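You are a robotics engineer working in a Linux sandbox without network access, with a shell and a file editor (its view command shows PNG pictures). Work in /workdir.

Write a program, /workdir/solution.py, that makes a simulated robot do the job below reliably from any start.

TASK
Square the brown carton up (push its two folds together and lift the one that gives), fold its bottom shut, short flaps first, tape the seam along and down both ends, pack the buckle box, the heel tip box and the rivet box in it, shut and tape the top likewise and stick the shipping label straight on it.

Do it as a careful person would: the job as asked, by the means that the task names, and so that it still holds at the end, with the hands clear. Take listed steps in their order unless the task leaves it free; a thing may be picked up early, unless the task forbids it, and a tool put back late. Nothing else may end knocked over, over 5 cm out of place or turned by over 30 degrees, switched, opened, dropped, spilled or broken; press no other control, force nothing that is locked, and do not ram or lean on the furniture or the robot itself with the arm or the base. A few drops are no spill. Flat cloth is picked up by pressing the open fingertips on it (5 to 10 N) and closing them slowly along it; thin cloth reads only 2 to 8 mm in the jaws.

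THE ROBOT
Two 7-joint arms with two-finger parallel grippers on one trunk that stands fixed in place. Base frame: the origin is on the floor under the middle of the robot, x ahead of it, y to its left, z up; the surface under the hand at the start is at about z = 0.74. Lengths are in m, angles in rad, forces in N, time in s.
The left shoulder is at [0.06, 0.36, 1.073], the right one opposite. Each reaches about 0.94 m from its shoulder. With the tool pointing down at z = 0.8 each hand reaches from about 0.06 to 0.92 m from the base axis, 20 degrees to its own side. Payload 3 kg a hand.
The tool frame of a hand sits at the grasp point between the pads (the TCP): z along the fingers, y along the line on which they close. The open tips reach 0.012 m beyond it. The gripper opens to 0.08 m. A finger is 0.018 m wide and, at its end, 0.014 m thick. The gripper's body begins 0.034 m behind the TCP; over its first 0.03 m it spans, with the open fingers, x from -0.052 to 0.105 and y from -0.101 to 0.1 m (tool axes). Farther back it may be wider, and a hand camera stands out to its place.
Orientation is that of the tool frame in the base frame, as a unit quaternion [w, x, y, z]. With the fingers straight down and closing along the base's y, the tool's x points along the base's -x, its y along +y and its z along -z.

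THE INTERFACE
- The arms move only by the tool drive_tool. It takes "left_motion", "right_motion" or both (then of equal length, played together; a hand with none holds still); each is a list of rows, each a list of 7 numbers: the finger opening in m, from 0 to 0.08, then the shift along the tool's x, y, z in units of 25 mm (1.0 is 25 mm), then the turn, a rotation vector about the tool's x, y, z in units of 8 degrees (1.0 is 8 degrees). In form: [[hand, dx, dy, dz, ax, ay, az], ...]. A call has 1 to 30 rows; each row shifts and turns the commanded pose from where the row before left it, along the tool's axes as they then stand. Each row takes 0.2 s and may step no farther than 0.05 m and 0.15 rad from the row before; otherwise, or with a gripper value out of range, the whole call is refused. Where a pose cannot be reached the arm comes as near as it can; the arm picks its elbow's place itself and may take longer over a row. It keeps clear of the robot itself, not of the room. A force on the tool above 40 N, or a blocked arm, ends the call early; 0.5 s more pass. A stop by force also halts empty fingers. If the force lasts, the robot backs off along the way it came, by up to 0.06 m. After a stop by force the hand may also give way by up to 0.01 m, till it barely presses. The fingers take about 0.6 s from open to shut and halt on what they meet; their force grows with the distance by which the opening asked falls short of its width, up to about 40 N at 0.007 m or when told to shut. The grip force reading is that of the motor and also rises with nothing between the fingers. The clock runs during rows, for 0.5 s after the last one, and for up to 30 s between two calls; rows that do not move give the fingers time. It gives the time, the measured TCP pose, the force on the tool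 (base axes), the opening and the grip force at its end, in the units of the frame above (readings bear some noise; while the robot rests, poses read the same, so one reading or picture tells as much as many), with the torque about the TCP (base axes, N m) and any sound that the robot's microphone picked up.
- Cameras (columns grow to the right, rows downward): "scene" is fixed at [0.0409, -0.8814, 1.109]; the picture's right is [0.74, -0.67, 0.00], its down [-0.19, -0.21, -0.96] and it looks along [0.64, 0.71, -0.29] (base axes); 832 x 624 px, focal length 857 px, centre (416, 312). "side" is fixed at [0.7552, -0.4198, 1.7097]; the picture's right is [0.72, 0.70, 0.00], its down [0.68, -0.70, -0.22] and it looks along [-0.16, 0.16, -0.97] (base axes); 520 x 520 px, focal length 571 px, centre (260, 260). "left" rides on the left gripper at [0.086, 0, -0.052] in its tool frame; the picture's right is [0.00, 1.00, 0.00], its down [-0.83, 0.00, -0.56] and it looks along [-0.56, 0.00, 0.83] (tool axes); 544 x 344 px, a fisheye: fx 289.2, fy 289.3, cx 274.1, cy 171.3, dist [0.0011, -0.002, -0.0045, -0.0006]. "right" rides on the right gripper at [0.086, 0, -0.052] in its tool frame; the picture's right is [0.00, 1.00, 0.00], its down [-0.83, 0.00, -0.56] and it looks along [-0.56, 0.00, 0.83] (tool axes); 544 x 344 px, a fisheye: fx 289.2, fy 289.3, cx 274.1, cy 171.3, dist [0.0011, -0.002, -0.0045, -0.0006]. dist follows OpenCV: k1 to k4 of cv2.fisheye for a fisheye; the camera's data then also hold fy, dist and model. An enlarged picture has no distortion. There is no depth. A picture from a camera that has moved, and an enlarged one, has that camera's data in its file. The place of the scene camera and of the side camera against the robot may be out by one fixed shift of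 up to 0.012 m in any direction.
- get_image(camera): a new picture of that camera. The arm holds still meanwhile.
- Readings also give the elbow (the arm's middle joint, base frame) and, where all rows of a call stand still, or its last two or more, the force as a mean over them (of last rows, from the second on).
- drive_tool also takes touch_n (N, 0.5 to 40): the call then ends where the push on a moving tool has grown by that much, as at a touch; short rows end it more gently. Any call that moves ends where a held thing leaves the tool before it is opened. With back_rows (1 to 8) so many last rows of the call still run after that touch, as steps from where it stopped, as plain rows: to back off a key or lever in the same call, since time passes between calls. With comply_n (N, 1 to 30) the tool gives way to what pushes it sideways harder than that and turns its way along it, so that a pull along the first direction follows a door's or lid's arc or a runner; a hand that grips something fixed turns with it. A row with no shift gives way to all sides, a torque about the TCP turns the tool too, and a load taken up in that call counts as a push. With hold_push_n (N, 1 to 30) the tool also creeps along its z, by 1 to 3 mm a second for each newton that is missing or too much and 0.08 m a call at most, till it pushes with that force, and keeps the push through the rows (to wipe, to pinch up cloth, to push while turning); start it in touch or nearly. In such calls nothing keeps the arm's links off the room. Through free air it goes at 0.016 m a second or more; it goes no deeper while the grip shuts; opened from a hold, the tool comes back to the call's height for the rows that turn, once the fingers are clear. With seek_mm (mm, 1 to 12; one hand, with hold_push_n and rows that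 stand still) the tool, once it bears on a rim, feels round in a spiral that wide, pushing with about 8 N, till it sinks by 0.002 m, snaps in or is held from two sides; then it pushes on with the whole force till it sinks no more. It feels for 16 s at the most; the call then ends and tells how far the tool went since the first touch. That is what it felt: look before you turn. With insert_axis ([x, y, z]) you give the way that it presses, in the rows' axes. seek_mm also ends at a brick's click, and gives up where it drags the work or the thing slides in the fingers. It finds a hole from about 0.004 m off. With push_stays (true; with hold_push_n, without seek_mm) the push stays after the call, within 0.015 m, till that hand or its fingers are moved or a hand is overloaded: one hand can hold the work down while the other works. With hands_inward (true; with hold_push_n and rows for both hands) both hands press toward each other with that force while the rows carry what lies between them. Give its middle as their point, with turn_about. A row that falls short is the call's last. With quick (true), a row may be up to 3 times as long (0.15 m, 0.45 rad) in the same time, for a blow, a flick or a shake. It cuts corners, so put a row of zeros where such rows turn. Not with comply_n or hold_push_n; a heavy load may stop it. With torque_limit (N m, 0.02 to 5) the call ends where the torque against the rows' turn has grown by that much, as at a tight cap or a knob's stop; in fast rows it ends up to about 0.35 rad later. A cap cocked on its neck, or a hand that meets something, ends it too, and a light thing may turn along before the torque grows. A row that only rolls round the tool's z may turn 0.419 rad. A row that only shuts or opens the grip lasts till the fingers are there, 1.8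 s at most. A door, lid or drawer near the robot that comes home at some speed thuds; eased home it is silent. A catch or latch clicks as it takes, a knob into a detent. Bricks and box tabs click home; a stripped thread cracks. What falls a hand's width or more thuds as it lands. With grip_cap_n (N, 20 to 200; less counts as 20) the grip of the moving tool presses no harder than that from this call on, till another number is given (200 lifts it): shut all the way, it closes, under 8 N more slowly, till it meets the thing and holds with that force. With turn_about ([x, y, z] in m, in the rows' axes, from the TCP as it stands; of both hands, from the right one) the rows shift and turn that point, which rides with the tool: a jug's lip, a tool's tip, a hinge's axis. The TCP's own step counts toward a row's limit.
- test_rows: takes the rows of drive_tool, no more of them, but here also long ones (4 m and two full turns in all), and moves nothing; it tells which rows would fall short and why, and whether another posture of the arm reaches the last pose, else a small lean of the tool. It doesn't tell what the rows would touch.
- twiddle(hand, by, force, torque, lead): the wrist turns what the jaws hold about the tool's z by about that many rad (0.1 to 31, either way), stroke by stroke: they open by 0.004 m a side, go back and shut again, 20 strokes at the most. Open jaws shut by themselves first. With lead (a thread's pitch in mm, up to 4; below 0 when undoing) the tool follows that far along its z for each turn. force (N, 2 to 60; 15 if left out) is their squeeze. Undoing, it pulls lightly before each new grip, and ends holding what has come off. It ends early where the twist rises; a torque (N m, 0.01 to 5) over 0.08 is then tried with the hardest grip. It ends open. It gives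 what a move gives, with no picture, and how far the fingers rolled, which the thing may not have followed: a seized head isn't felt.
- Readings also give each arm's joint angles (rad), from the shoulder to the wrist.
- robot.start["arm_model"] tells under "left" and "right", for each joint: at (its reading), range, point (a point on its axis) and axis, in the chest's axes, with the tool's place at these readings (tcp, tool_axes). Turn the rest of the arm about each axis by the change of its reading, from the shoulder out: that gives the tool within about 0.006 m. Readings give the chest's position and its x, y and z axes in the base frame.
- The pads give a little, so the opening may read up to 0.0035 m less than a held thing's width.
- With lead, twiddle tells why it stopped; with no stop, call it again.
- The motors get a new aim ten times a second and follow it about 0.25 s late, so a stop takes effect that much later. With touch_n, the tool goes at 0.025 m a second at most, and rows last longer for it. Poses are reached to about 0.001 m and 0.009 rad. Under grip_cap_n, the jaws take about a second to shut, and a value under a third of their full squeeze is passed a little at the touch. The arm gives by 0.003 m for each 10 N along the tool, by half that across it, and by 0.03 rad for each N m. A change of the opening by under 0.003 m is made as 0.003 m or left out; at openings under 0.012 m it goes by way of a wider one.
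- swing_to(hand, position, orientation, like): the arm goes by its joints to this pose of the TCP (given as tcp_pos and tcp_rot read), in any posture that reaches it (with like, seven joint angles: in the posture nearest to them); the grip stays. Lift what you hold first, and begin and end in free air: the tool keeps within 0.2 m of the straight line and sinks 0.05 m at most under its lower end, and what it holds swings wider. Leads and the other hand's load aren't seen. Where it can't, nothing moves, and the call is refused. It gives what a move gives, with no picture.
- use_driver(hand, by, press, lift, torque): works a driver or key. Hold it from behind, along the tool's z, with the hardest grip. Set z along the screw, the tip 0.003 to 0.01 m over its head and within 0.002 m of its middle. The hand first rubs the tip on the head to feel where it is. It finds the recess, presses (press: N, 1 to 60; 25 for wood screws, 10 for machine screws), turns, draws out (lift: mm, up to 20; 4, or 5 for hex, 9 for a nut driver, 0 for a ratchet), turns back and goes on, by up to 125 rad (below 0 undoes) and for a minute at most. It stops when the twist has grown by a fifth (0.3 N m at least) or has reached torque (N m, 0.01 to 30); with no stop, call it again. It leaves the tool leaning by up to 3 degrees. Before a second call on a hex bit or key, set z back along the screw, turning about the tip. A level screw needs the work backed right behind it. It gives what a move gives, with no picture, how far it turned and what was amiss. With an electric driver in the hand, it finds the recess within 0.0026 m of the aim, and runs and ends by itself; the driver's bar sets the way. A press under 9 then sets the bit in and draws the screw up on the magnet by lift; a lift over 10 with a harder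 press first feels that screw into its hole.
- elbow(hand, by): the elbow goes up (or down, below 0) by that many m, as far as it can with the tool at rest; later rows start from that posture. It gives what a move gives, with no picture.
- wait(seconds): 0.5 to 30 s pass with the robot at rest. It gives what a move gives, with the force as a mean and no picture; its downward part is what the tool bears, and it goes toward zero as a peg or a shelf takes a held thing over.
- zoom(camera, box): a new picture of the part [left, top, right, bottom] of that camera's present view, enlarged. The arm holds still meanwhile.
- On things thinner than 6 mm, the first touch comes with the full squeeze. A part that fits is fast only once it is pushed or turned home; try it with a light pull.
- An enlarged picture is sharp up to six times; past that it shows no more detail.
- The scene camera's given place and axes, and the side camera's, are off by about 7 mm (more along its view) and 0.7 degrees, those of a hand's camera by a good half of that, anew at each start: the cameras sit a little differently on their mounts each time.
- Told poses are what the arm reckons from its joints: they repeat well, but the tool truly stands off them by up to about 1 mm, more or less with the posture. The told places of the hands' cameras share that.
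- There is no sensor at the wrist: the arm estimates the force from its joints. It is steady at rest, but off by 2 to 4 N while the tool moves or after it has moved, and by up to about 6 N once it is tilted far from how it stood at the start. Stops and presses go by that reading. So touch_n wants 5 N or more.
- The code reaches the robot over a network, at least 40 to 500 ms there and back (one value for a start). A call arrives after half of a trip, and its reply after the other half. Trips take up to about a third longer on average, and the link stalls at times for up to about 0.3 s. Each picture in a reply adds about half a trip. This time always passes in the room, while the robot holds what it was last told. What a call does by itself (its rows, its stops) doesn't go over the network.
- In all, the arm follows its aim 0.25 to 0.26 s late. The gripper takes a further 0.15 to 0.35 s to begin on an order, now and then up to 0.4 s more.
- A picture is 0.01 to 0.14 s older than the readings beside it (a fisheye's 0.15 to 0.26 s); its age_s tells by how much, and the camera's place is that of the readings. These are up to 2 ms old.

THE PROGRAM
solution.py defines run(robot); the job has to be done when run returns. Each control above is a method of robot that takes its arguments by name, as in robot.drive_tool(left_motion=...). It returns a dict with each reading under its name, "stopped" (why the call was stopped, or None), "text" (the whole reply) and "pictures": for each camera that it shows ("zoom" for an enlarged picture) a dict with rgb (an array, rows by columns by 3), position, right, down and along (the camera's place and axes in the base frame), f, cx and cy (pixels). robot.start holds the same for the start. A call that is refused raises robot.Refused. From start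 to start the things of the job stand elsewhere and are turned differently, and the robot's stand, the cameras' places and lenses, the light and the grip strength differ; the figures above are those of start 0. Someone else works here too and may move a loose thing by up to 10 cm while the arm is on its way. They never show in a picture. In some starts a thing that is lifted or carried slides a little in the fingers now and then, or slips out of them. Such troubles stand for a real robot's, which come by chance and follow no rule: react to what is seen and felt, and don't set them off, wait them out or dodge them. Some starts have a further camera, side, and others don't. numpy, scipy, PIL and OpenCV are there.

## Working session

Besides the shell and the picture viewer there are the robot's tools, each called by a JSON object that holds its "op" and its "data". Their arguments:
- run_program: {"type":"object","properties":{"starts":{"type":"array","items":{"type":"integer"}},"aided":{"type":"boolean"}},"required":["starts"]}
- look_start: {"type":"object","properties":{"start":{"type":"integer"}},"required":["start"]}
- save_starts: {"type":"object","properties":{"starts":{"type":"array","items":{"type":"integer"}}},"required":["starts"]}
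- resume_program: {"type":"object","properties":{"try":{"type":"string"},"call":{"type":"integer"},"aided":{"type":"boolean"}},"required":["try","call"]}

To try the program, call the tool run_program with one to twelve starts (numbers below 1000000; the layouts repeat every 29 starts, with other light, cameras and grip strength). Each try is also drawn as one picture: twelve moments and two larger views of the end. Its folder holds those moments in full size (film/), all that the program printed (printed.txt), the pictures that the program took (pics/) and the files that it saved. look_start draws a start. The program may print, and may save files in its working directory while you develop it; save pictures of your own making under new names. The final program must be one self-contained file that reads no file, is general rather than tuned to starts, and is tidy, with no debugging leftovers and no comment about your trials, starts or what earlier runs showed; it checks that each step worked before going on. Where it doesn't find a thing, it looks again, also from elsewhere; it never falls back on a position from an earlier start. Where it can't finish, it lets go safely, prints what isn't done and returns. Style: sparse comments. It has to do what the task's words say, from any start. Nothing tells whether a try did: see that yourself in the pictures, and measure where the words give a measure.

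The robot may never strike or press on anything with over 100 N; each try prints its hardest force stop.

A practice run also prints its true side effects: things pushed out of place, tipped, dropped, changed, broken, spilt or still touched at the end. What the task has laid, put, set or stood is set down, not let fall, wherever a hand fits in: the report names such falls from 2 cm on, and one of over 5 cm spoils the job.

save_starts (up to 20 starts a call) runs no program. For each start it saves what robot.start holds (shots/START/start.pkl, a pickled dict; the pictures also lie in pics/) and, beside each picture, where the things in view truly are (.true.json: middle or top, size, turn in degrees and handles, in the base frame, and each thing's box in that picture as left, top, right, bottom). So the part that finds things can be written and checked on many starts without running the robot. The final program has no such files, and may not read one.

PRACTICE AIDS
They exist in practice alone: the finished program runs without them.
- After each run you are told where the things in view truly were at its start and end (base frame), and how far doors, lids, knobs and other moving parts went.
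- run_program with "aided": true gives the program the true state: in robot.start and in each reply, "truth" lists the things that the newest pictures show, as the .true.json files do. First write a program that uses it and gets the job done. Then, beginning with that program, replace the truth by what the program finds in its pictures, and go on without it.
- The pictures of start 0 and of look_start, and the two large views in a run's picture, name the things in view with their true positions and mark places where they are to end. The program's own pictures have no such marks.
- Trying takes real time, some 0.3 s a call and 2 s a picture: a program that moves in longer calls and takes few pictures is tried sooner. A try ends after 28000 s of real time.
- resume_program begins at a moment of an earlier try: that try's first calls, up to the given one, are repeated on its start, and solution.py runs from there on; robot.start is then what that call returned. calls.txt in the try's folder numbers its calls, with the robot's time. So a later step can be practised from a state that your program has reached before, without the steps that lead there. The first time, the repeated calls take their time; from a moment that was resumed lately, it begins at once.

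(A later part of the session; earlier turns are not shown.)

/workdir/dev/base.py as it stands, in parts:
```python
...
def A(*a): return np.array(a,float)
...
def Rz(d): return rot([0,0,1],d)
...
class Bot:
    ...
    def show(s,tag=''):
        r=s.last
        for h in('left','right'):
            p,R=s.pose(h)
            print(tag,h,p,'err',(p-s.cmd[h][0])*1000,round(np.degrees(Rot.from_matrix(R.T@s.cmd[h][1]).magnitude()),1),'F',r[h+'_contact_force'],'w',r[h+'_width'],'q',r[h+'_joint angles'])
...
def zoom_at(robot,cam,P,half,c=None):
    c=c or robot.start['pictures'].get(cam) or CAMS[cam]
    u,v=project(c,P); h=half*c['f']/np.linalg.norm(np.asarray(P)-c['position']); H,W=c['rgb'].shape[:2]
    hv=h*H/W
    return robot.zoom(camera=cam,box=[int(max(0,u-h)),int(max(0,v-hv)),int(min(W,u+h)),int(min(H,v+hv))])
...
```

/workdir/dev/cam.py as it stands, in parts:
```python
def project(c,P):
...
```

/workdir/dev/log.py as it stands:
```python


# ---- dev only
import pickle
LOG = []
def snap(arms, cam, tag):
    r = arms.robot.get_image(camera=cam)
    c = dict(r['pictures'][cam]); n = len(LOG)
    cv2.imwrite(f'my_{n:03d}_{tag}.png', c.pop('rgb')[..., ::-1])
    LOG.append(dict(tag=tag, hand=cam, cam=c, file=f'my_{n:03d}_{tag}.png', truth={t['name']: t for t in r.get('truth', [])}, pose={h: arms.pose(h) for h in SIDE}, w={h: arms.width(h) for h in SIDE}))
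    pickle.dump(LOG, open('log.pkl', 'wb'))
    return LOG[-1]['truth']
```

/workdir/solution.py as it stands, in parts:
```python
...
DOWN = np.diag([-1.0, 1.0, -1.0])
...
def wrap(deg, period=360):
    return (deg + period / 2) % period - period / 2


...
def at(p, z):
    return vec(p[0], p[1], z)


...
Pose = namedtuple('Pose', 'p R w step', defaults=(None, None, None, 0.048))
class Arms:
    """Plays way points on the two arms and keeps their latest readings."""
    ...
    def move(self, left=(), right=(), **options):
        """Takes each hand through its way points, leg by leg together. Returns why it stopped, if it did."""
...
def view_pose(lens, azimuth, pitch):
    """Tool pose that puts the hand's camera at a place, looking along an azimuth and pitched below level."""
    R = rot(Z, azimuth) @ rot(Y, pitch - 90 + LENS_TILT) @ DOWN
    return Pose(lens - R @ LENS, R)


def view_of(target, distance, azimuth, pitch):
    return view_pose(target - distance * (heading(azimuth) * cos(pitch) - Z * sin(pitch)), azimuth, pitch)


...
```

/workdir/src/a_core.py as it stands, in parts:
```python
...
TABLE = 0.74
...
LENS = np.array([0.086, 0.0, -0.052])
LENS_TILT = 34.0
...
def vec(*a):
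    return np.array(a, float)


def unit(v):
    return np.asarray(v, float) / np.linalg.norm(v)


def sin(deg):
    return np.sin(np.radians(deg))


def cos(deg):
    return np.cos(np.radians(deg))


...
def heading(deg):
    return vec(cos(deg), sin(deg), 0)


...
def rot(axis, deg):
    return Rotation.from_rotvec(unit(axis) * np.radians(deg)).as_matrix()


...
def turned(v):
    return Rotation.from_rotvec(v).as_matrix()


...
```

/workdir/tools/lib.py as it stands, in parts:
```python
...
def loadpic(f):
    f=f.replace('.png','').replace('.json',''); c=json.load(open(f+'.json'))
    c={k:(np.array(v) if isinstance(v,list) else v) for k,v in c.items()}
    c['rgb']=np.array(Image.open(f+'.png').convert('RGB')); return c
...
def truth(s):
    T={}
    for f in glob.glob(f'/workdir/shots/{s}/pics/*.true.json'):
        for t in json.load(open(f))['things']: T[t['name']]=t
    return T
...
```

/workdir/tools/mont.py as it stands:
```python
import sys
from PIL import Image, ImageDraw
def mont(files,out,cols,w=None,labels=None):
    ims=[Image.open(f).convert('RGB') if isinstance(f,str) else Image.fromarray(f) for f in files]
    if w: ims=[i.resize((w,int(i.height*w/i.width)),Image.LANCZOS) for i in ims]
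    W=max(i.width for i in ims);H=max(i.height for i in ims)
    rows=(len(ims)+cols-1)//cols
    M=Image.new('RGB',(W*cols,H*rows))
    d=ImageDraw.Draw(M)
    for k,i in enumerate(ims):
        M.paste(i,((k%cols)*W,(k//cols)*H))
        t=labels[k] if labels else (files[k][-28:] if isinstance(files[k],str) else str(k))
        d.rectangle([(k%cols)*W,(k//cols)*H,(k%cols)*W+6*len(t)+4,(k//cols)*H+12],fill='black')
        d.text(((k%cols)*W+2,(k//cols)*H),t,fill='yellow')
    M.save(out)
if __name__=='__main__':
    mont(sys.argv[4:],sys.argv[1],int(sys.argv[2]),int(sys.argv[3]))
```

```bash
cd /workdir && python3 - <<'EOF'
exec(open('/workdir/tools/lib.py').read())
def samp(c,P):
    uv=project(c,np.array(P)); H,W=c['rgb'].shape[:2]
    ok=(uv[:,0]>1)&(uv[:,0]<W-1)&(uv[:,1]>1)&(uv[:,1]<H-1)
    if ok.sum()<3: return A(np.nan,np.nan,np.nan)
    uv=uv[ok].astype(int); return np.median(c['rgb'][uv[:,1],uv[:,0]].astype(float),0)
def grid(c,yaw,a,b,z):
    g=np.stack(np.meshgrid(np.linspace(-a,a,9),np.linspace(-b,b,9),[0]),-1).reshape(-1,3)
    return g@Rz(yaw).T+A(c[0],c[1],z)
def f(v,t): l=np.log((v+4)/(t+4)); return f'({l.mean():+.2f} {l[0]-l[1]:+.2f} {l[1]-l[2]:+.2f})'
for s in (1,2,4,7,8,13,15,21,23,24,27):
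    c=loadpic(f'runs/045_start{s}/pics/002_left'); T=truth(s)
    t=samp(c,grid((0.65,0.3),0,0.1,0.05,0.74))
    k=T['brown carton']; line=f'{s:2d} {t} cart'+f(samp(c,grid(k['centre'],k['yaw'],0.08,0.1,0.747)),t)
    k=T['order board']; line+=' board'+f(samp(c,grid(k['centre'],k['yaw'],0.115,0.07,0.748)[[0,1,2,6,7,8,72,73,74,78,79,80]]),t)
    for n in('buckle box','heel tip box','rivet box'):
        if n in T:
            k=T[n]; a,b,h=k['size']; G=grid(k['centre'],k['yaw'],a/2-0.002,b/2-0.002,k['centre'][2]+h/2)
            line+=' '+n[0]+f(samp(c,G[[0,9,18,27,36,45,54,63,72,8,17,26,35,44,53,62,71,80]]),t)
    k=T.get('shipping label')
    if k: line+=' lab'+f(samp(c,grid(k['centre'],k['yaw'],0.025,0.04,0.815)),t)
    print(line)
EOF
```

```text
 1 [156. 166. 158.] cart(-0.22 +0.23 +0.30) board(-0.73 +0.24 +0.19) b(-0.02 -0.06 -0.24) h(-0.41 -0.32 +0.31) r(-0.12 +0.17 +0.65) lab(+0.33 +0.05 -0.03)
 2 [68. 99. 85.] cart(+0.45 +0.49 +0.13) board(+0.50 +0.30 -0.13) b(+0.35 +0.02 -0.53) h(+0.35 +0.30 -0.02) r(-0.10 +0.49 +0.08) lab(+0.86 +0.29 -0.13)
 4 [174. 189. 185.] cart(-0.34 +0.25 +0.27) board(-0.52 +0.05 -0.02) b(-0.40 -0.10 -0.30) h(-0.27 -0.15 +0.11) r(-0.78 +0.23 +0.43) lab(+0.24 +0.06 -0.00)
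 7 [162. 168. 165.] cart(-0.30 +0.24 +0.28) board(-0.82 +0.24 +0.18) b(-0.50 -0.29 -0.44) h(-0.46 -0.33 +0.27) r(+0.07 +0.10 +0.24) lab(+0.33 +0.05 -0.00)
 8 [ 65. 109. 100.] cart(+0.34 +0.62 +0.22) board(-0.15 +0.59 +0.12) b(+0.25 +0.14 -0.47) h(+0.42 +0.19 +0.09) r(+0.56 +0.55 +0.59) lab(+0.97 +0.44 -0.06)
13 [175. 186. 179.] cart(-0.25 +0.23 +0.28) board(-0.65 +0.16 +0.13) b(+0.01 -0.01 -0.07) h(+0.10 -0.02 +0.01) r(-0.75 +0.25 +0.24) lab(+0.33 +0.06 -0.03)Traceback (most recent call last):
  File "<stdin>", line 15, in <module>
KeyError: 'order board'
```

```bash
cd /workdir && ls runs/04[0-4]_start0/pics | head -70 | tr '\n' ' '; python3 tools/mont.py v/m.png 3 544 $(ls runs/039_start0/pics/*left.png runs/040_start0/pics/*left.png runs/042_start0/pics/*left.png runs/042_start0/pics/*zoom*.png runs/043_start0/pics/*right.png runs/043_start0/pics/*left.png 2>/dev/null | grep -v /000_ | head -9)
```

```text
runs/040_start0/pics: 392_side.json 392_side.png 397_left.json 397_left.png 408_side.json 408_side.png 419_side.json 419_side.png  runs/041_start0/pics: 420_side.json 420_side.png 439_scene.json 439_scene.png 447_side.json 447_side.png 454_side.json 454_side.png  runs/042_start0/pics: 456_side.json 456_side.png 464_right.json 464_right.png 468_scene.json 468_scene.png 469_right.json 469_right.png 490_scene.json 490_scene.png 492_right.json 492_right.png 502_side.json 502_side.png 504_left.json 504_left.png 505_zoom.json 505_zoom.png 507_left.json 507_left.png 508_zoom.json 508_zoom.png  runs/043_start0/pics: 511_zoom.json 511_zoom.png 512_scene.json 512_scene.png 513_zoom.json 513_zoom.png 514_zoom.json 514_zoom.png 517_right.json 517_right.png 518_zoom.json 518_zoom.png 523_zoom.json 523_zoom.png 526_zoom.json 526_zoom.png 528_zoom.json 528_zoom.png 530_zoom.json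 530_zoom.png 531_left.json 531_left.png  runs/044_start0/pics: 533_left.json 
```

View /workdir/v/m.png

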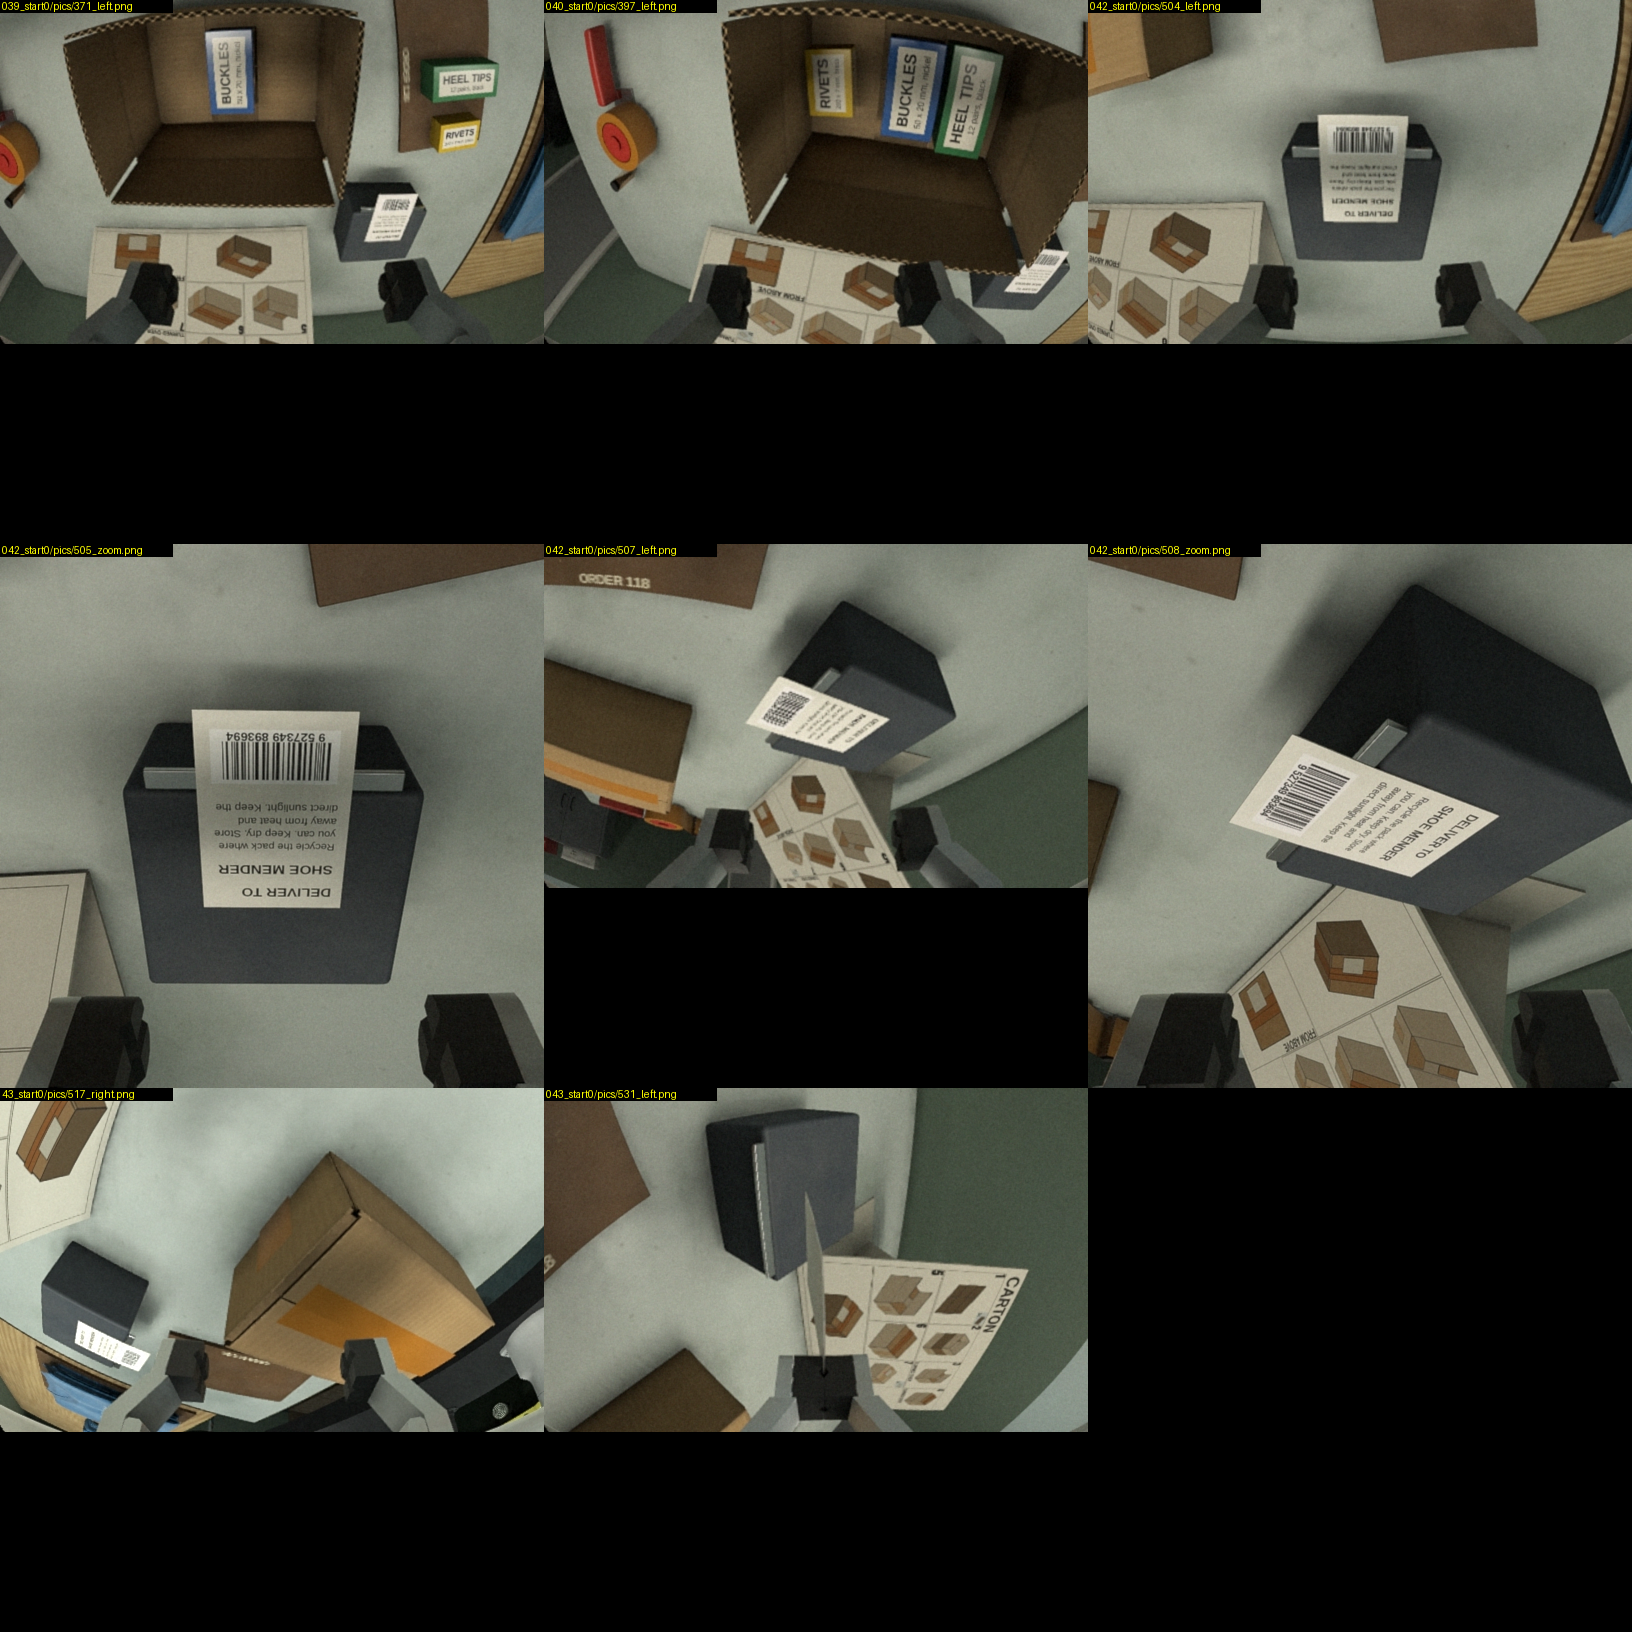

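```bash
cd /workdir && cat > src/b_sight.py <<'EOF'
# ---------------------------------------------------------------- sight

FRAME = (800, 520)
CORNERS = np.array([[x, y, z] for x in (-1, 1) for y in (-1, 1) for z in (-1, 1)], float)
Fit = namedtuple('Fit', 'values match')


def block(middle, half, axes=np.eye(3)):
    return middle + (CORNERS * half) @ np.transpose(axes)


def placed(solids, p, R):
    return [p + solid @ R.T for solid in solids]


def ramp(value, low, high):
    return np.clip((value - low) / (high - low), 0, 1)


def sample(image, uv):
    uv = (np.asarray(uv) - 0.5).astype(np.float32)
    rows = uv.reshape(-1, uv.shape[-2], 2)
    found = cv2.remap(image, rows, None, cv2.INTER_LINEAR, borderMode=cv2.BORDER_REPLICATE)
    return found.reshape(uv.shape[:-1] + image.shape[2:])


def hand_solids(width):
    """The fingers and the gripper's body in tool axes, a little oversize."""
    solids = [block(vec(0, 0, -0.072), (0.024, 0.104, 0.04))]
    for side in (-1, 1):
        pad = block(vec(0, side * (width / 2 + 0.007), 0), (0.0115, 0.01, 0.015))
        crank = block(vec(0, side * (width / 2 + 0.016), -0.027), (0.013, 0.015, 0.012))
        solids.append(np.vstack([pad, crank]))
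    return solids


class Eye:
    """What is learnt about a hand camera: how it sits on its mount, and its colour cast."""

    def __init__(self):
        self.mount = np.zeros(6)
        self.cast = None


class View:
    """A hand camera's picture, freed of distortion, with colours taken relative to the table's."""

    def __init__(self, picture, eye, width):
        self.eye = eye
        self.f = picture['f']
        self.middle = np.array(FRAME) / 2
        self.told = np.array(picture['position']), np.column_stack([picture[k] for k in ('right', 'down', 'along')])
        lens = np.array([[self.f, 0, picture['cx'] - 0.5], [0, picture['fy'], picture['cy'] - 0.5], [0, 0, 1]])
        plain = np.array([[self.f, 0, self.middle[0] - 0.5], [0, self.f, self.middle[1] - 0.5], [0, 0, 1]])
        maps = cv2.fisheye.initUndistortRectifyMap(lens, np.array(picture['dist'], float), np.eye(3), plain, FRAME,
                                                   cv2.CV_32FC1)
        rgb = np.asarray(picture['rgb'], np.float32)[..., :3]
        self.rgb = cv2.remap(cv2.GaussianBlur(rgb, (0, 0), 0.6), *maps, cv2.INTER_LINEAR)
        self.seen = cv2.remap(np.ones(rgb.shape[:2], np.float32), *maps, cv2.INTER_LINEAR) > 0.999
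        axes = self.told[1] @ np.column_stack([Y, -X * cos(LENS_TILT) - Z * sin(LENS_TILT),
                                               Z * cos(LENS_TILT) - X * sin(LENS_TILT)]).T
        fingers = placed(hand_solids(width)[1:], self.told[0] - axes @ LENS, axes)
        self.seen &= cv2.dilate(self.cover(fingers), np.ones((13, 13))) == 0
        tone = np.log(cv2.GaussianBlur(self.rgb, (0, 0), 0.7) + 6)
        if eye.cast is None:
            eye.cast = self.table_tone(tone)
        tone -= eye.cast
        self.light = tone.mean(2)
        self.warm = tone[..., 0] - tone[..., 1]
        self.sunny = tone[..., 1] - tone[..., 2]

    def table_tone(self, tone):
        """The commonest colour among the bright pixels."""
        tone = tone[self.seen]
        tone = tone[tone.mean(1) > np.percentile(tone.mean(1), 50)][::7]
        mode = np.median(tone, axis=0)
        for _ in range(5):
            off = tone - mode
            apart = np.abs(np.diff(off)).sum(1) + 0.3 * np.abs(off.mean(1))
            mode = np.median(tone[apart < np.percentile(apart, 40)], axis=0)
        return mode

    def place(self, mount=None):
        mount = self.eye.mount if mount is None else mount
        p, R = self.told
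        return p + R @ mount[:3], R @ turned(mount[3:])

    def pixels(self, points):
        p, R = self.place()
        d = (points - p) @ R
        return self.middle + self.f * d[..., :2] / np.maximum(d[..., 2:], 0.01)

    def rays(self, uv):
        d = np.concatenate([(uv - self.middle) / self.f, np.ones_like(uv[..., :1])], -1)
        return d / np.linalg.norm(d, axis=-1, keepdims=True)

    def on_plane(self, uv, z):
        p, R = self.place()
        d = self.rays(uv) @ R.T
        return p + d * (z - p[2]) / np.minimum(d[..., 2:], -1e-3)

    def shows(self, uv):
        within = np.all((uv > 1) & (uv < np.array(FRAME) - 1), axis=-1)
        return within & (sample(self.seen.astype(np.float32), uv) > 0.99)

    def share(self, colour, points):
        """How much of the visible points has a colour; None if too few of them show."""
        uv = self.pixels(np.reshape(points, (-1, 3)))
        shown = self.shows(uv)
        return sample(colour(self), uv)[shown].mean() if shown.mean() > 0.3 else None

    def cover(self, solids):
        mask = np.zeros(FRAME[::-1], np.uint8)
        for solid in solids:
            hull = cv2.convexHull(np.round((self.pixels(solid) - 0.5) * 8).astype(np.int32))
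            cv2.fillConvexPoly(mask, hull, 1, shift=3)
        return mask

    def outline(self, solids, gap=6):
        """Points along the silhouette: the corners that each lies between, its pixel and the outward normal."""
        ends, spots, normals, first = [], [], [], 0
        for solid in solids:
            uv = self.pixels(solid)
            hull = cv2.convexHull(uv.astype(np.float32), returnPoints=False)[:, 0]
            for i, j in zip(hull, np.roll(hull, -1)):
                d = uv[j] - uv[i]
                count = min(int(np.linalg.norm(d) / gap + 0.5), 150)
                if count:
                    ends.append(np.tile([first + i, first + j], (count, 1)))
                    spots.append(uv[i] + np.outer((np.arange(count) + 0.5) / count, d))
                    normals.append(np.tile(unit([d[1], -d[0]]), (count, 1)))
            first += len(solid)
        ends, spots, normals = map(np.vstack, (ends, spots, normals))
        mask = self.cover(solids).astype(np.float32)
        free = (sample(mask, spots + 2 * normals) < 0.3) & (sample(mask, spots + 5 * normals) < 0.3)
        return ends[free], spots[free], normals[free]

    def edges(self, solids, colour, reach):
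        """Seeks the coloured thing's edge across its silhouette. Gives corners, rays and the count of places tried."""
        ends, spots, normals = self.outline(solids)
        shown = self.shows(spots - 3 * normals) & self.shows(spots + 3 * normals) if len(spots) else []
        if not np.any(shown):
            return np.zeros((0, 2), int), np.zeros((0, 3)), 0
        ends, spots, normals = ends[shown], spots[shown], normals[shown]
        offsets = np.arange(-reach - 3, reach + 3.1, 0.5)
        across = spots[:, None] + normals[:, None] * offsets[:, None]
        rgb, tint = sample(self.rgb, across), sample(colour(self), across)
        step = np.linalg.norm(rgb[:, 8:-4] - rgb[:, 4:-8], axis=2)
        gate = ramp(tint[:, :-12] - tint[:, 12:], 0.2, 0.6) * (self.shows(across[:, :-12]) & self.shows(across[:, 12:]))
        best = np.argmax(step * gate * (1 - 0.3 * np.abs(offsets[6:-6]) / reach), axis=1)
        rows = np.arange(len(best))
        near = np.clip(best[:, None] + np.arange(-3, 4), 0, step.shape[1] - 1)
        weight = np.maximum(step[rows[:, None], near] - 0.6 * step[rows, best][:, None], 1e-6)
        found = (weight * offsets[6:-6][near]).sum(1) / weight.sum(1)
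        good = gate[rows, best] > 0.2
        return ends[good], self.rays(spots + normals * found[:, None])[good], len(spots)

    def misses(self, solids, ends, rays, mount=None):
        """By how many pixels the rays pass the edges that they belong to."""
        p, R = self.place(mount)
        corners = np.vstack(solids) - p
        normal = np.cross(corners[ends[:, 0]], corners[ends[:, 1]])
        return self.f * np.sum(normal * (rays @ R.T), axis=1) / np.linalg.norm(normal, axis=1)


def search(views, shape, colour, guess, reach, yaws, grid=0.01):
    """Best place and yaw for a shape near a guess: its colour just within the silhouette, and not beyond."""
    line = np.arange(-reach, reach + 1e-9, grid)
    shifts = np.array([[x, y, 0] for x in line for y in line])
    tints = [np.pad(np.where(v.seen, cv2.blur(colour(v), (3, 3)), 0.4)[1:-1, 1:-1], 1, constant_values=0.4) for v in views]
    best = (-np.inf, None)
    for yaw in yaws:
        solids = shape(vec(*guess[:2], yaw, *guess[3:]))
        corners = np.vstack(solids)
        score = np.zeros(len(shifts))
        for view, tint in zip(views, tints):
            ends, spots, normals = view.outline(solids, 10)
            if not len(spots):
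                continue
            p, R = view.place()
            depth = np.linalg.norm(corners[ends].mean(1) - p, axis=1, keepdims=True)
            margin = normals * 0.7 * grid * view.f / depth
            for sign in (-1, 1):
                points = p + view.rays(spots + sign * margin) @ R.T * depth
                score -= sign * sample(tint.astype(np.float32), view.pixels(points + shifts[:, None])).mean(1)
        k = np.argmax(score - 0.3 * np.linalg.norm(shifts, axis=1))
        if score[k] > best[0]:
            best = score[k], vec(*(guess[:2] + shifts[k, :2]), yaw, *guess[3:])
    return best[1]


def fit(views, shape, colour, guess, spread, eyes=(), reaches=(12, 7, 4, 3)):
    """Fits a shape's values, and the mounts of the given eyes, to the edges in the views."""
    count = len(guess)
    start = np.concatenate([guess] + [np.zeros(6) for _ in eyes])
    spread = np.concatenate([spread] + [[0.005] * 3 + [0.008] * 3 for _ in eyes])
    state = (np.concatenate([guess] + [eye.mount for eye in eyes]) - start) / spread

    def unpack(state):
        values = start + state * spread
        return values[:count], dict(zip(eyes, values[count:].reshape(-1, 6)))

    def misses(state, found):
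        values, mounts = unpack(state)
        solids = shape(values)
        return np.concatenate([v.misses(solids, e, r, mounts.get(v.eye)) for v, (e, r, _) in zip(views, found)])

    for reach in reaches:
        found = [view.edges(shape(unpack(state)[0]), colour, reach) for view in views]
        state = least_squares(lambda s: np.concatenate([misses(s, found), s]), state, loss='cauchy',
                              f_scale=reach / 4, max_nfev=15).x
        for eye, mount in unpack(state)[1].items():
            eye.mount = mount
    tried = sum(n for _, _, n in found)
    return Fit(unpack(state)[0], np.sum(np.abs(misses(state, found)) < 1.5) / max(tried, 25))


EOF
cat > src/c_things.py <<'EOF'
# ---------------------------------------------------------------- the things

BOARD = 0.0035
LONG, SHORT, FLAP = 0.105, 0.075, 0.075
HINGE = {'long': 0.048, 'short': 0.044}
ON_FLAPS, ON_BOTTOM, ON_END = TABLE + 0.1235, TABLE + 0.05, TABLE + LONG + BOARD
BOXES = {'buckle box': (0.1, 0.052, 0.036), 'heel tip box': (0.11, 0.048, 0.038), 'rivet box': (0.07, 0.045, 0.032)}
TRAY = (0.24, 0.15, 0.008)
LABEL = (0.09, 0.06)
FEEDER_TOP = TABLE + 0.075


def brown(v):
    return np.minimum(ramp(v.warm, 0.04, 0.17), ramp(v.sunny, 0.06, 0.22))


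def tan(v):
    return brown(v) * ramp(v.light, -0.75, -0.55)


def dark_brown(v):
    return np.minimum(ramp(v.warm, 0.05, 0.17), ramp(v.light, -0.42, -0.6))


def carton(opening=90.0, lower=(0, 0, 0, 0), upper=(0, 0, 0, 0)):
    """Walls and flaps about the carton's middle, with its long side along x and its flaps' angles in turn."""
    side = SHORT * heading(opening)
    corners = [-LONG * X - side, LONG * X - side, LONG * X + side, -LONG * X + side]
    solids = []
    for k, kind in enumerate(('long', 'short') * 2):
        a, b = corners[k], corners[(k + 1) % 4]
        along, half = unit(b - a), np.linalg.norm(b - a) / 2
        out = np.cross(along, Z)
        middle = (a + b + out * BOARD) / 2
        solids.append(block(middle, (half, BOARD / 2, HINGE[kind]), np.column_stack([along, out, Z])))
        for up, angle in ((-Z, lower[k]), (Z, upper[k])):
            flap = up * cos(angle) - out * sin(angle)
            solids.append(block(middle + up * HINGE[kind] + flap * FLAP / 2, (half - 0.002, FLAP / 2, BOARD / 2),
                                np.column_stack([along, flap, np.cross(along, flap)])))
    return solids


def tube(values):
    """The carton lying on a long wall: x, y and yaw of its middle, and how far it is opened."""
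    x, y, yaw, opening = values
    return placed(carton(opening), vec(x, y, TABLE + BOARD + SHORT * sin(opening)), rot(Z, yaw) @ rot(X, 90))


def flat(values):
    return tube([*values, 0.0])


def slab(size, base):
    def shape(values):
        return [block(vec(*values[:2], base + size[2] / 2), np.array(size) / 2, rot(Z, values[2]))]
    return shape


EOF
cat > tools/vl.py <<'EOF'
# exec this: final-style sources + helpers for offline vision tests
import glob,json,pickle,sys,os,time
from PIL import Image
for f in sorted(glob.glob('/workdir/src/[a-c]_*.py')): exec(open(f).read())
np.set_printoptions(precision=4, suppress=True, linewidth=200)
sys.path.insert(0,'/workdir/tools')
from mont import mont
def loadpic(f):
    f=f.replace('.png','').replace('.json',''); c=json.load(open(f+'.json'))
    c['rgb']=np.array(Image.open(f+'.png').convert('RGB')); return c
def truth(s):
    T={}
    for f in glob.glob(f'/workdir/shots/{s}/pics/*.true.json'):
        for t in json.load(open(f))['things']: T[t['name']]=t
    return T
def loadlog(d):
    L=pickle.load(open(d+'/log.pkl','rb'))
    for e in L: e['cam']['rgb']=np.array(Image.open(d+'/'+e['file']).convert('RGB'))
    return L
def draw(v,items,tint=None):
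    im=v.rgb.copy() if tint is None else np.repeat(tint(v)[...,None]*255,3,2)
    im[~v.seen]*=0.5; im=im.clip(0,255).astype(np.uint8).copy()
    for solids,col in items:
        e,s,n=v.outline(solids,3)
        for u in s:
            if 0<u[0]<FRAME[0] and 0<u[1]<FRAME[1]: im[int(u[1]),int(u[0])]=col
    return im
def flat_truth(T):
    c=T['brown carton']; return vec(*(np.array(c['centre'])+heading(c['yaw'])*0.075)[:2],c['yaw'])
EOF
python3 - <<'EOF'
exec(open('/workdir/tools/vl.py').read())
ims=[]
for s in (1,2,4,7,15,21,26):
    v=View(loadpic(f'runs/045_start{s}/pics/002_left'),Eye(),0.08); T=truth(s)
    t0=time.time()
    g=search([v],flat,tan,vec(0.6,-0.25,0),0.2,range(-180,0,10),0.02)
    g=search([v],flat,tan,g,0.03,g[2]+np.arange(-8,9,4),0.01); t1=time.time()
    r=fit([v],flat,tan,g,(0.05,0.05,20))
    print(s,np.exp(v.eye.cast)-6,g,r,flat_truth(T) if 'brown carton' in T else '',round(t1-t0,2),round(time.time()-t1,2))
    if s in(1,21,26): ims+=[draw(v,[(flat(r.values),(255,0,0))]),draw(v,[(flat(r.values),(255,0,0))],tan)]
mont(ims,'v/m.png',2)
EOF
```

```text
1 [155.8011 165.9869 157.6153] [   0.52   -0.3  -100.  ] Fit(values=array([   0.5217,   -0.3004, -100.1589]), match=np.float64(0.6809815950920245)) [   0.522    -0.2969 -100.    ] 0.12 0.09
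2 [162.5296 180.6154 181.1077] [   0.56   -0.4  -130.  ] Fit(values=array([   0.5638,   -0.3973, -129.2092]), match=np.float64(0.9366197183098591)) [   0.5688   -0.4086 -131.    ] 0.11 0.06
4 [165.7073 179.4572 177.1458] [  0.5   -0.27 -84.  ] Fit(values=array([  0.5025,  -0.27  , -84.769 ]), match=np.float64(1.0)) [  0.5078  -0.2696 -84.    ] 0.11 0.06
7 [154.082  159.9204 157.6692] [  0.56  -0.12 -70.  ] Fit(values=array([  0.5576,  -0.1169, -70.2073]), match=np.float64(0.8368794326241135)) [  0.5617  -0.1175 -70.    ] 0.11 0.06
15 [145.8125 157.9095 154.0717] [  0.57  -0.24 -16.  ] Fit(values=array([  0.5648,  -0.2439, -16.5999]), match=np.float64(0.9328859060402684)) [  0.5661  -0.2447 -16.    ] 0.11 0.06
21 [161.5346 176.746  174.8604] [  0.66  -0.41 -70.  ] Fit(values=array([  0.6554,  -0.4077, -70.7928]), match=np.float64(0.9183673469387755)) [  0.6544  -0.4069 -71.    ] 0.11 0.06
26 [224.8729 237.4283 241.1208] [   0.63   -0.33 -180.  ] Fit(values=array([   0.6271,   -0.3291, -180.8941]), match=np.float64(0.8518518518518519))  0.11 0.06
```

View /workdir/v/m.png

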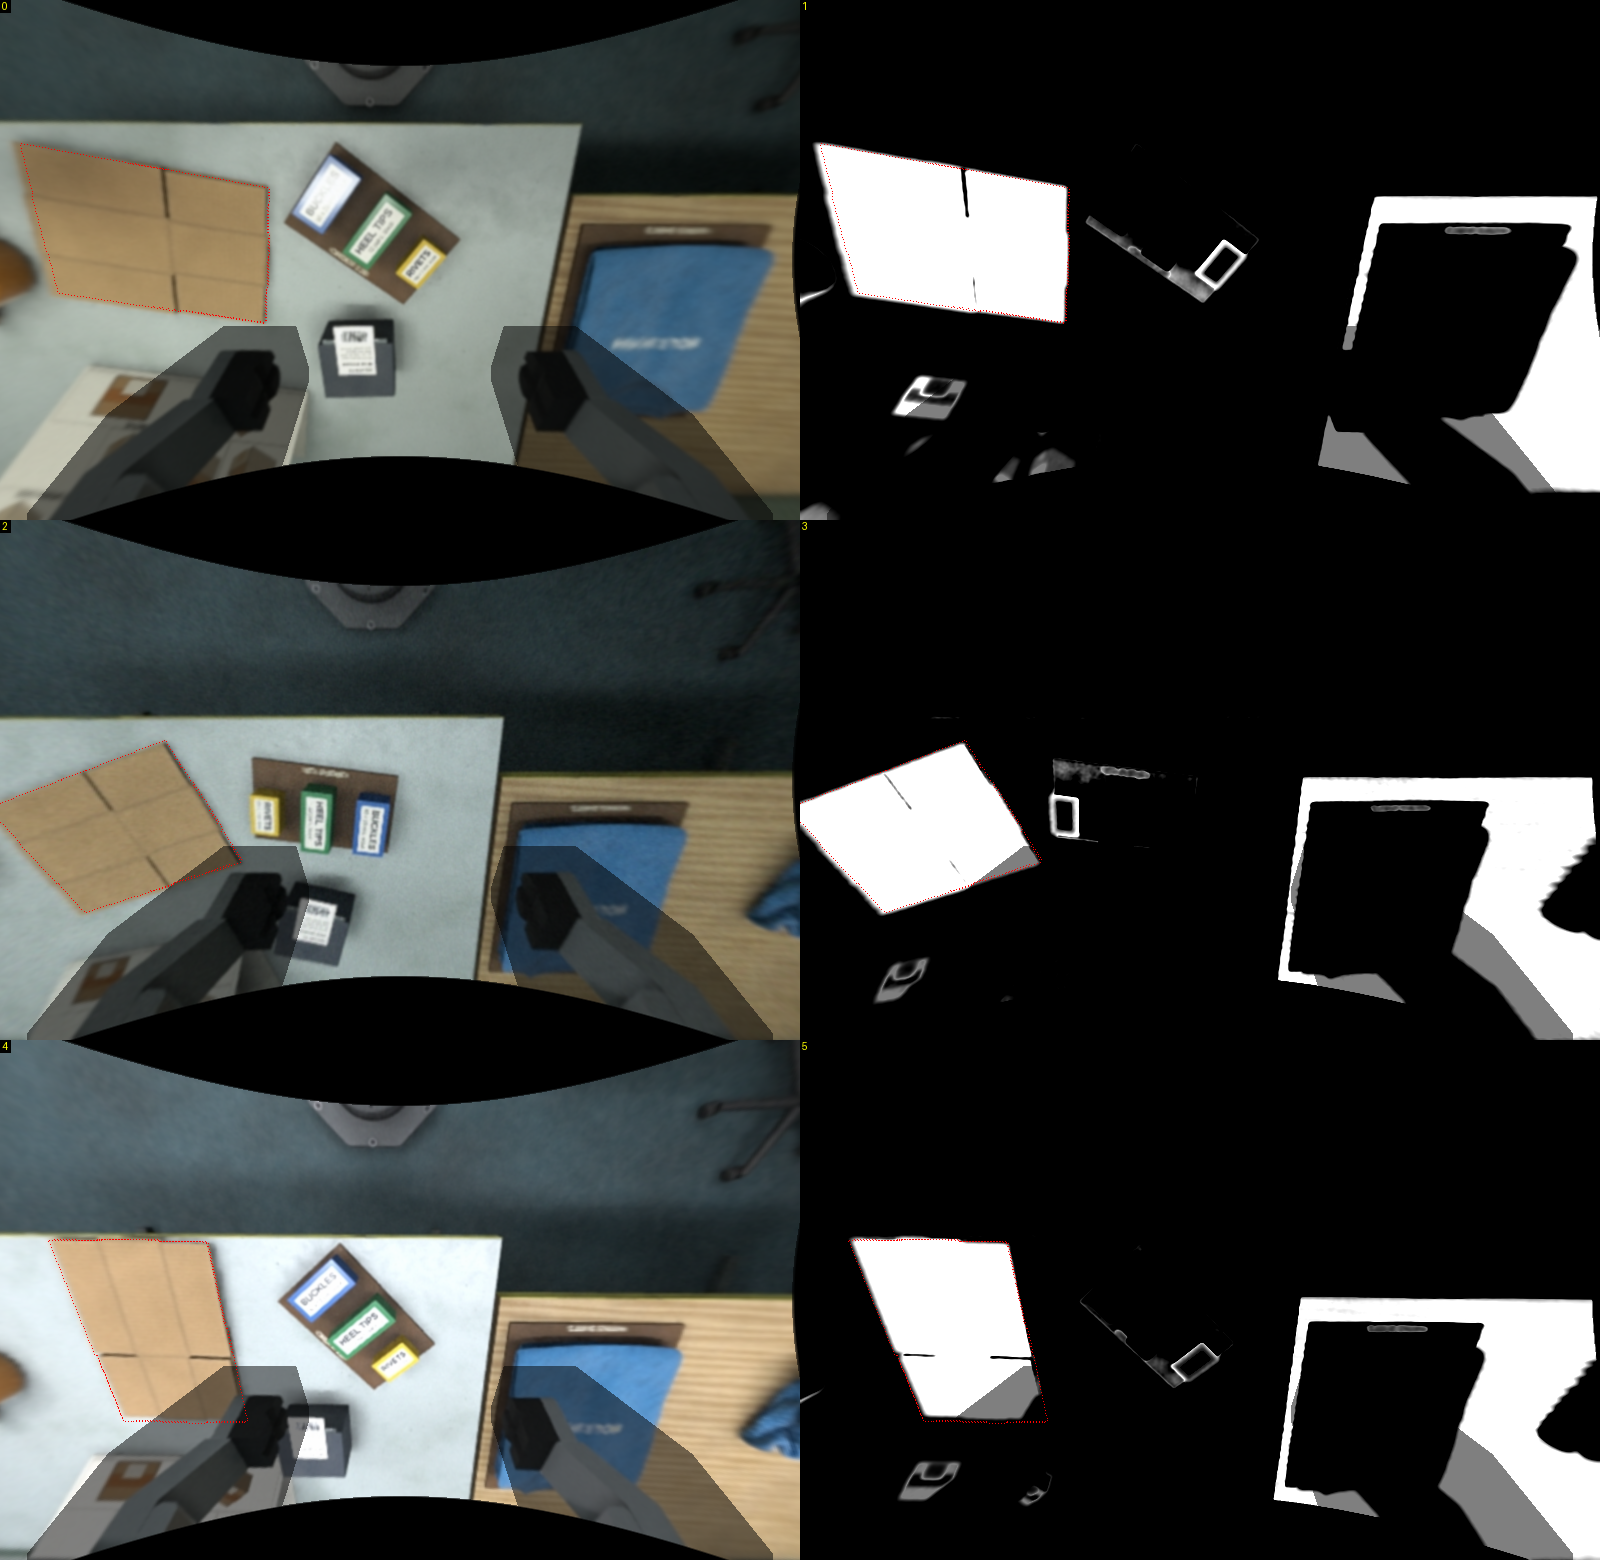

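```bash
cd /workdir && cat > dev/e2.py <<'EOF'
def run(robot):
    np.set_printoptions(precision=3, suppress=True, linewidth=200)
    a = Arms(robot)
    def go(**k):
        a.move(**{h: [p, Pose()] for h, p in k.items()})
    go(left=view_pose(vec(0.38, 0.10, 1.2), 0, 70)._replace(w=0.08), right=view_pose(vec(0.38, -0.42, 1.2), 0, 70)._replace(w=0.08))
    T = {**snap(a, 'left', 'survey'), **snap(a, 'right', 'survey')}
    v = View(robot.get_image(camera='right')['pictures']['right'], Eye(), 0.08)
    g = search([v], flat, tan, vec(0.6, -0.25, 0), 0.2, range(-180, 0, 10), 0.02)
    C = at(g, 0.747)
    for azl, azr in ((-60, 60), (-120, 125)):
        L = view_of(C + Y * 0.06, 0.36, azl, 62); R = view_of(C + heading(azr) * 0.03, 0.33, azr, 70)
        go(left=Pose(vec(0.45, 0.25, 1.12), L.R), right=R); T = {**snap(a, 'right', 'cal'), **T}
        go(left=L, right=Pose(vec(0.45, -0.62, 1.12))); T = {**snap(a, 'left', 'cal'), **T}
    G = T.get('red tape gun', dict(centre=[0.58, -0.66, 0.769], yaw=0)); Rg = rot(Z, G['yaw']); P = vec(*G['centre']) + Rg @ vec(-0.047, -0.0176, 0)
    B = T['heel tip box']; yaw = wrap(B['yaw'] + 45, 180) - 45
    go(left=Pose(at(B['centre'], 0.90), rot(Z, yaw) @ DOWN), right=view_of(vec(*G['centre']), 0.27, G['yaw'], 85)); snap(a, 'right', 'gun'); snap(a, 'left', 'box')
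    L = T['shipping label']
    go(left=view_of(vec(*L['centre']), 0.2, 0, 65), right=Pose(P + Z * 0.11, Rg @ DOWN)); snap(a, 'right', 'gun'); snap(a, 'left', 'label')
    print(a.reply['clock'])
EOF
cat src/[a-c]_*.py dev/log.py dev/e2.py > solution.py
```

```text
(no output)
```

{"op": "run_program", "data": {"starts": [21,7], "aided": true}}

```text
start 21: the program crashed; ended at 9 s after 7 calls; force stops 0; side effects: none; picture: runs/046_start21/film.png
truly, at the start (base frame, m): brown carton middle [0.63, -0.336, 0.742], turned -71.0 degrees; buckle box middle [0.618, 0.05, 0.766], turned -8.0 degrees; brown carton inside top [0.59, -0.35, 0.818], turned -71.0 degrees; heel tip box middle [0.606, -0.037, 0.767], turned -8.0 degrees; rivet box middle [0.595, -0.121, 0.764], turned -8.0 degrees; shipping label middle [0.78, -0.049, 0.815], turned -105.0 degrees; order board middle [0.597, -0.033, 0.744], turned -98.0 degrees; brown carton left bottom flap middle [0.542, -0.334, 0.748], turned to 0.0 degrees (shut 90.0, open 0.0); brown carton front bottom flap middle [0.548, -0.364, 0.742], turned to 0.0 degrees (shut 90.0, open 0.0); brown carton back bottom flap middle [0.596, -0.506, 0.751], turned to 0.0 degrees (shut 90.0, open 0.0); brown carton right bottom flap middle [0.609, -0.533, 0.744], turned to -0.0 degrees (shut 90.0, open 0.0); brown carton left wall middle [0.62, -0.308, 0.748], turned to 2.0 degrees (shut 90.0, open 0.0); brown carton back wall middle [0.678, -0.478, 0.751], turned to 178.0 degrees (shut 90.0, open 0.0); label feeder middle [0.816, -0.06, 0.777], turned -105.0 degrees; brown carton right wall middle [0.687, -0.507, 0.744], turned to 2.0 degrees (shut 90.0, open 0.0); brown carton left top flap middle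 [0.698, -0.281, 0.748], turned to 0.0 degrees (shut 90.0, open 0.0)
truly, at the end (base frame, m): brown carton middle [0.63, -0.336, 0.742], turned -71.0 degrees; buckle box middle [0.618, 0.05, 0.766], turned -8.0 degrees; brown carton inside top [0.59, -0.35, 0.818], turned -71.0 degrees; heel tip box middle [0.606, -0.037, 0.767], turned -8.0 degrees; rivet box middle [0.595, -0.121, 0.764], turned -8.0 degrees; shipping label middle [0.78, -0.049, 0.815], turned -105.0 degrees; brown carton left wall middle [0.62, -0.308, 0.748], turned to 2.0 degrees (shut 90.0, open 0.0); brown carton left top flap middle [0.698, -0.281, 0.748], turned to 0.0 degrees (shut 90.0, open 0.0); brown carton left bottom flap middle [0.542, -0.334, 0.748], turned to 0.0 degrees (shut 90.0, open 0.0); order board middle [0.597, -0.033, 0.744], turned -98.0 degrees; brown carton front top flap middle [0.711, -0.309, 0.742], turned to 0.0 degrees (shut 90.0, open 0.0); brown carton front bottom flap middle [0.548, -0.364, 0.742], turned to 0.0 degrees (shut 90.0, open 0.0); label feeder middle [0.816, -0.06, 0.777], turned -105.0 degrees; brown carton back bottom flap middle [0.596, -0.506, 0.751], turned to 0.0 degrees (shut 90.0, open 0.0); brown carton right bottom flap middle [0.609, -0.533, 0.744], turned to -0.0 degrees (shut 90.0, open 0.0); brown carton back wall middle [0.678, -0.478, 0.751], turned to 178.0 degrees (shut 90.0, open 0.0)
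truly, parts that move: brown carton left bottom flap turns from 90 (shut) to 0 (open) degrees: 0 at the start, 0 to 0 on the way, 0 at the end; brown carton front bottom flap turns from 90 (shut) to 0 (open) degrees: 0 at the start, 0 to 0 on the way, 0 at the end; brown carton back bottom flap turns from 90 (shut) to 0 (open) degrees: 0 at the start, 0 to 0 on the way, 0 at the end; brown carton right bottom flap turns from 90 (shut) to 0 (open) degrees: -0 at the start, -0 to -0 on the way, -0 at the end; brown carton left wall turns from 90 (shut) to 0 (open) degrees: 2 at the start, 2 to 2 on the way, 2 at the end; brown carton back wall turns from 90 (shut) to 0 (open) degrees: 178 at the start, 178 to 178 on the way, 178 at the end; brown carton right wall turns from 90 (shut) to 0 (open) degrees: 2 at the start, 2 to 2 on the way, 2 at the end; brown carton left top flap turns from 90 (shut) to 0 (open) degrees: 0 at the start, 0 to 0 on the way, 0 at the end
Traceback (most recent call last):
  File "solution.py", line 489, in run
    go(left=L, right=Pose(vec(0.45, -0.62, 1.12))); T = {**snap(a, 'left', 'cal'), **T}
    ~~^^^^^^^^^^^^^^^^^^^^^^^^^^^^^^^^^^^^^^^^^^^^
  File "solution.py", line 480, in go
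    a.move(**{h: [p, Pose()] for h, p in k.items()})
    ~~~~~~^^^^^^^^^^^^^^^^^^^^^^^^^^^^^^^^^^^^^^^^^^
  File "solution.py", line 149, in move
    stopped = self.play({h: poses[first:first + 31] for h, poses in rows.items()}, options)
  File "solution.py", line 172, in play
    raise Trouble(f'the {short[0]} arm fell short')
<run_path>.Trouble: the left arm fell short

start 7: the program ran to its end; ended at 24 s after 18 calls; force stops 0; side effects: none; picture: runs/046_start7/film.png
truly, at the start (base frame, m): brown carton middle [0.536, -0.047, 0.742], turned -70.0 degrees; buckle box middle [0.615, 0.273, 0.766], turned -90.0 degrees; brown carton inside top [0.496, -0.062, 0.818], turned -70.0 degrees; heel tip box middle [0.527, 0.274, 0.767], turned -90.0 degrees; rivet box middle [0.443, 0.274, 0.764], turned -90.0 degrees; shipping label middle [0.705, 0.144, 0.815], turned -83.0 degrees; brown carton back wall middle [0.587, -0.188, 0.751], turned to 178.0 degrees (shut 90.0, open 0.0); brown carton right wall middle [0.597, -0.217, 0.744], turned to 2.0 degrees (shut 90.0, open 0.0); brown carton back top flap middle [0.668, -0.159, 0.751], turned to 0.0 degrees (shut 90.0, open 0.0); brown carton back bottom flap middle [0.506, -0.218, 0.751], turned to 0.0 degrees (shut 90.0, open 0.0); brown carton right top flap middle [0.675, -0.188, 0.744], turned to -0.0 degrees (shut 90.0, open 0.0); brown carton right bottom flap middle [0.52, -0.245, 0.744], turned to -0.0 degrees (shut 90.0, open 0.0); brown carton front top flap middle [0.617, -0.018, 0.742], turned to 0.0 degrees (shut 90.0, open 0.0); brown carton left wall middle [0.526, -0.019, 0.748], turned to 2.0 degrees (shut 90.0, open 0.0); brown carton front bottom flap middle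 [0.455, -0.077, 0.742], turned to 0.0 degrees (shut 90.0, open 0.0); order board middle [0.53, 0.284, 0.744], turned 180.0 degrees
truly, at the end (base frame, m): brown carton middle [0.536, -0.047, 0.742], turned -70.0 degrees; buckle box middle [0.615, 0.273, 0.766], turned -90.0 degrees; brown carton inside top [0.496, -0.062, 0.818], turned -70.0 degrees; heel tip box middle [0.527, 0.274, 0.767], turned -90.0 degrees; rivet box middle [0.443, 0.274, 0.764], turned -90.0 degrees; shipping label middle [0.705, 0.144, 0.815], turned -83.0 degrees; red tape gun middle [0.527, -0.503, 0.769], turned -4.0 degrees; label feeder middle [0.743, 0.149, 0.777], turned -83.0 degrees; brown carton left top flap middle [0.603, 0.009, 0.748], turned to 0.0 degrees (shut 90.0, open 0.0); brown carton front top flap middle [0.617, -0.018, 0.742], turned to 0.0 degrees (shut 90.0, open 0.0); order board middle [0.53, 0.284, 0.744], turned 180.0 degrees; brown carton left wall middle [0.526, -0.019, 0.748], turned to 2.0 degrees (shut 90.0, open 0.0); brown carton right bottom flap middle [0.52, -0.245, 0.744], turned to -0.0 degrees (shut 90.0, open 0.0); brown carton back bottom flap middle [0.506, -0.218, 0.751], turned to 0.0 degrees (shut 90.0, open 0.0); brown carton right wall middle [0.597, -0.217, 0.744], turned to 2.0 degrees (shut 90.0, open 0.0); brown carton back top flap middle [0.668, -0.159, 0.751], turned to 0.0 degrees (shut 90.0, open 0.0)
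truly, parts that move: brown carton back wall turns from 90 (shut) to 0 (open) degrees: 178 at the start, 178 to 178 on the way, 178 at the end; brown carton right wall turns from 90 (shut) to 0 (open) degrees: 2 at the start, 2 to 2 on the way, 2 at the end; brown carton back top flap turns from 90 (shut) to 0 (open) degrees: 0 at the start, 0 to 0 on the way, 0 at the end; brown carton back bottom flap turns from 90 (shut) to 0 (open) degrees: 0 at the start, 0 to 0 on the way, 0 at the end; brown carton right top flap turns from 90 (shut) to 0 (open) degrees: -0 at the start, -0 to -0 on the way, -0 at the end; brown carton right bottom flap turns from 90 (shut) to 0 (open) degrees: -0 at the start, -0 to -0 on the way, -0 at the end; brown carton front top flap turns from 90 (shut) to 0 (open) degrees: 0 at the start, 0 to 0 on the way, 0 at the end; brown carton left wall turns from 90 (shut) to 0 (open) degrees: 2 at the start, 2 to 2 on the way, 2 at the end
24.1
```

```bash
cd /workdir; python3 tools/mont.py v/m.png 4 408 runs/046_*/my_*.png
```

```text
(no output)
```

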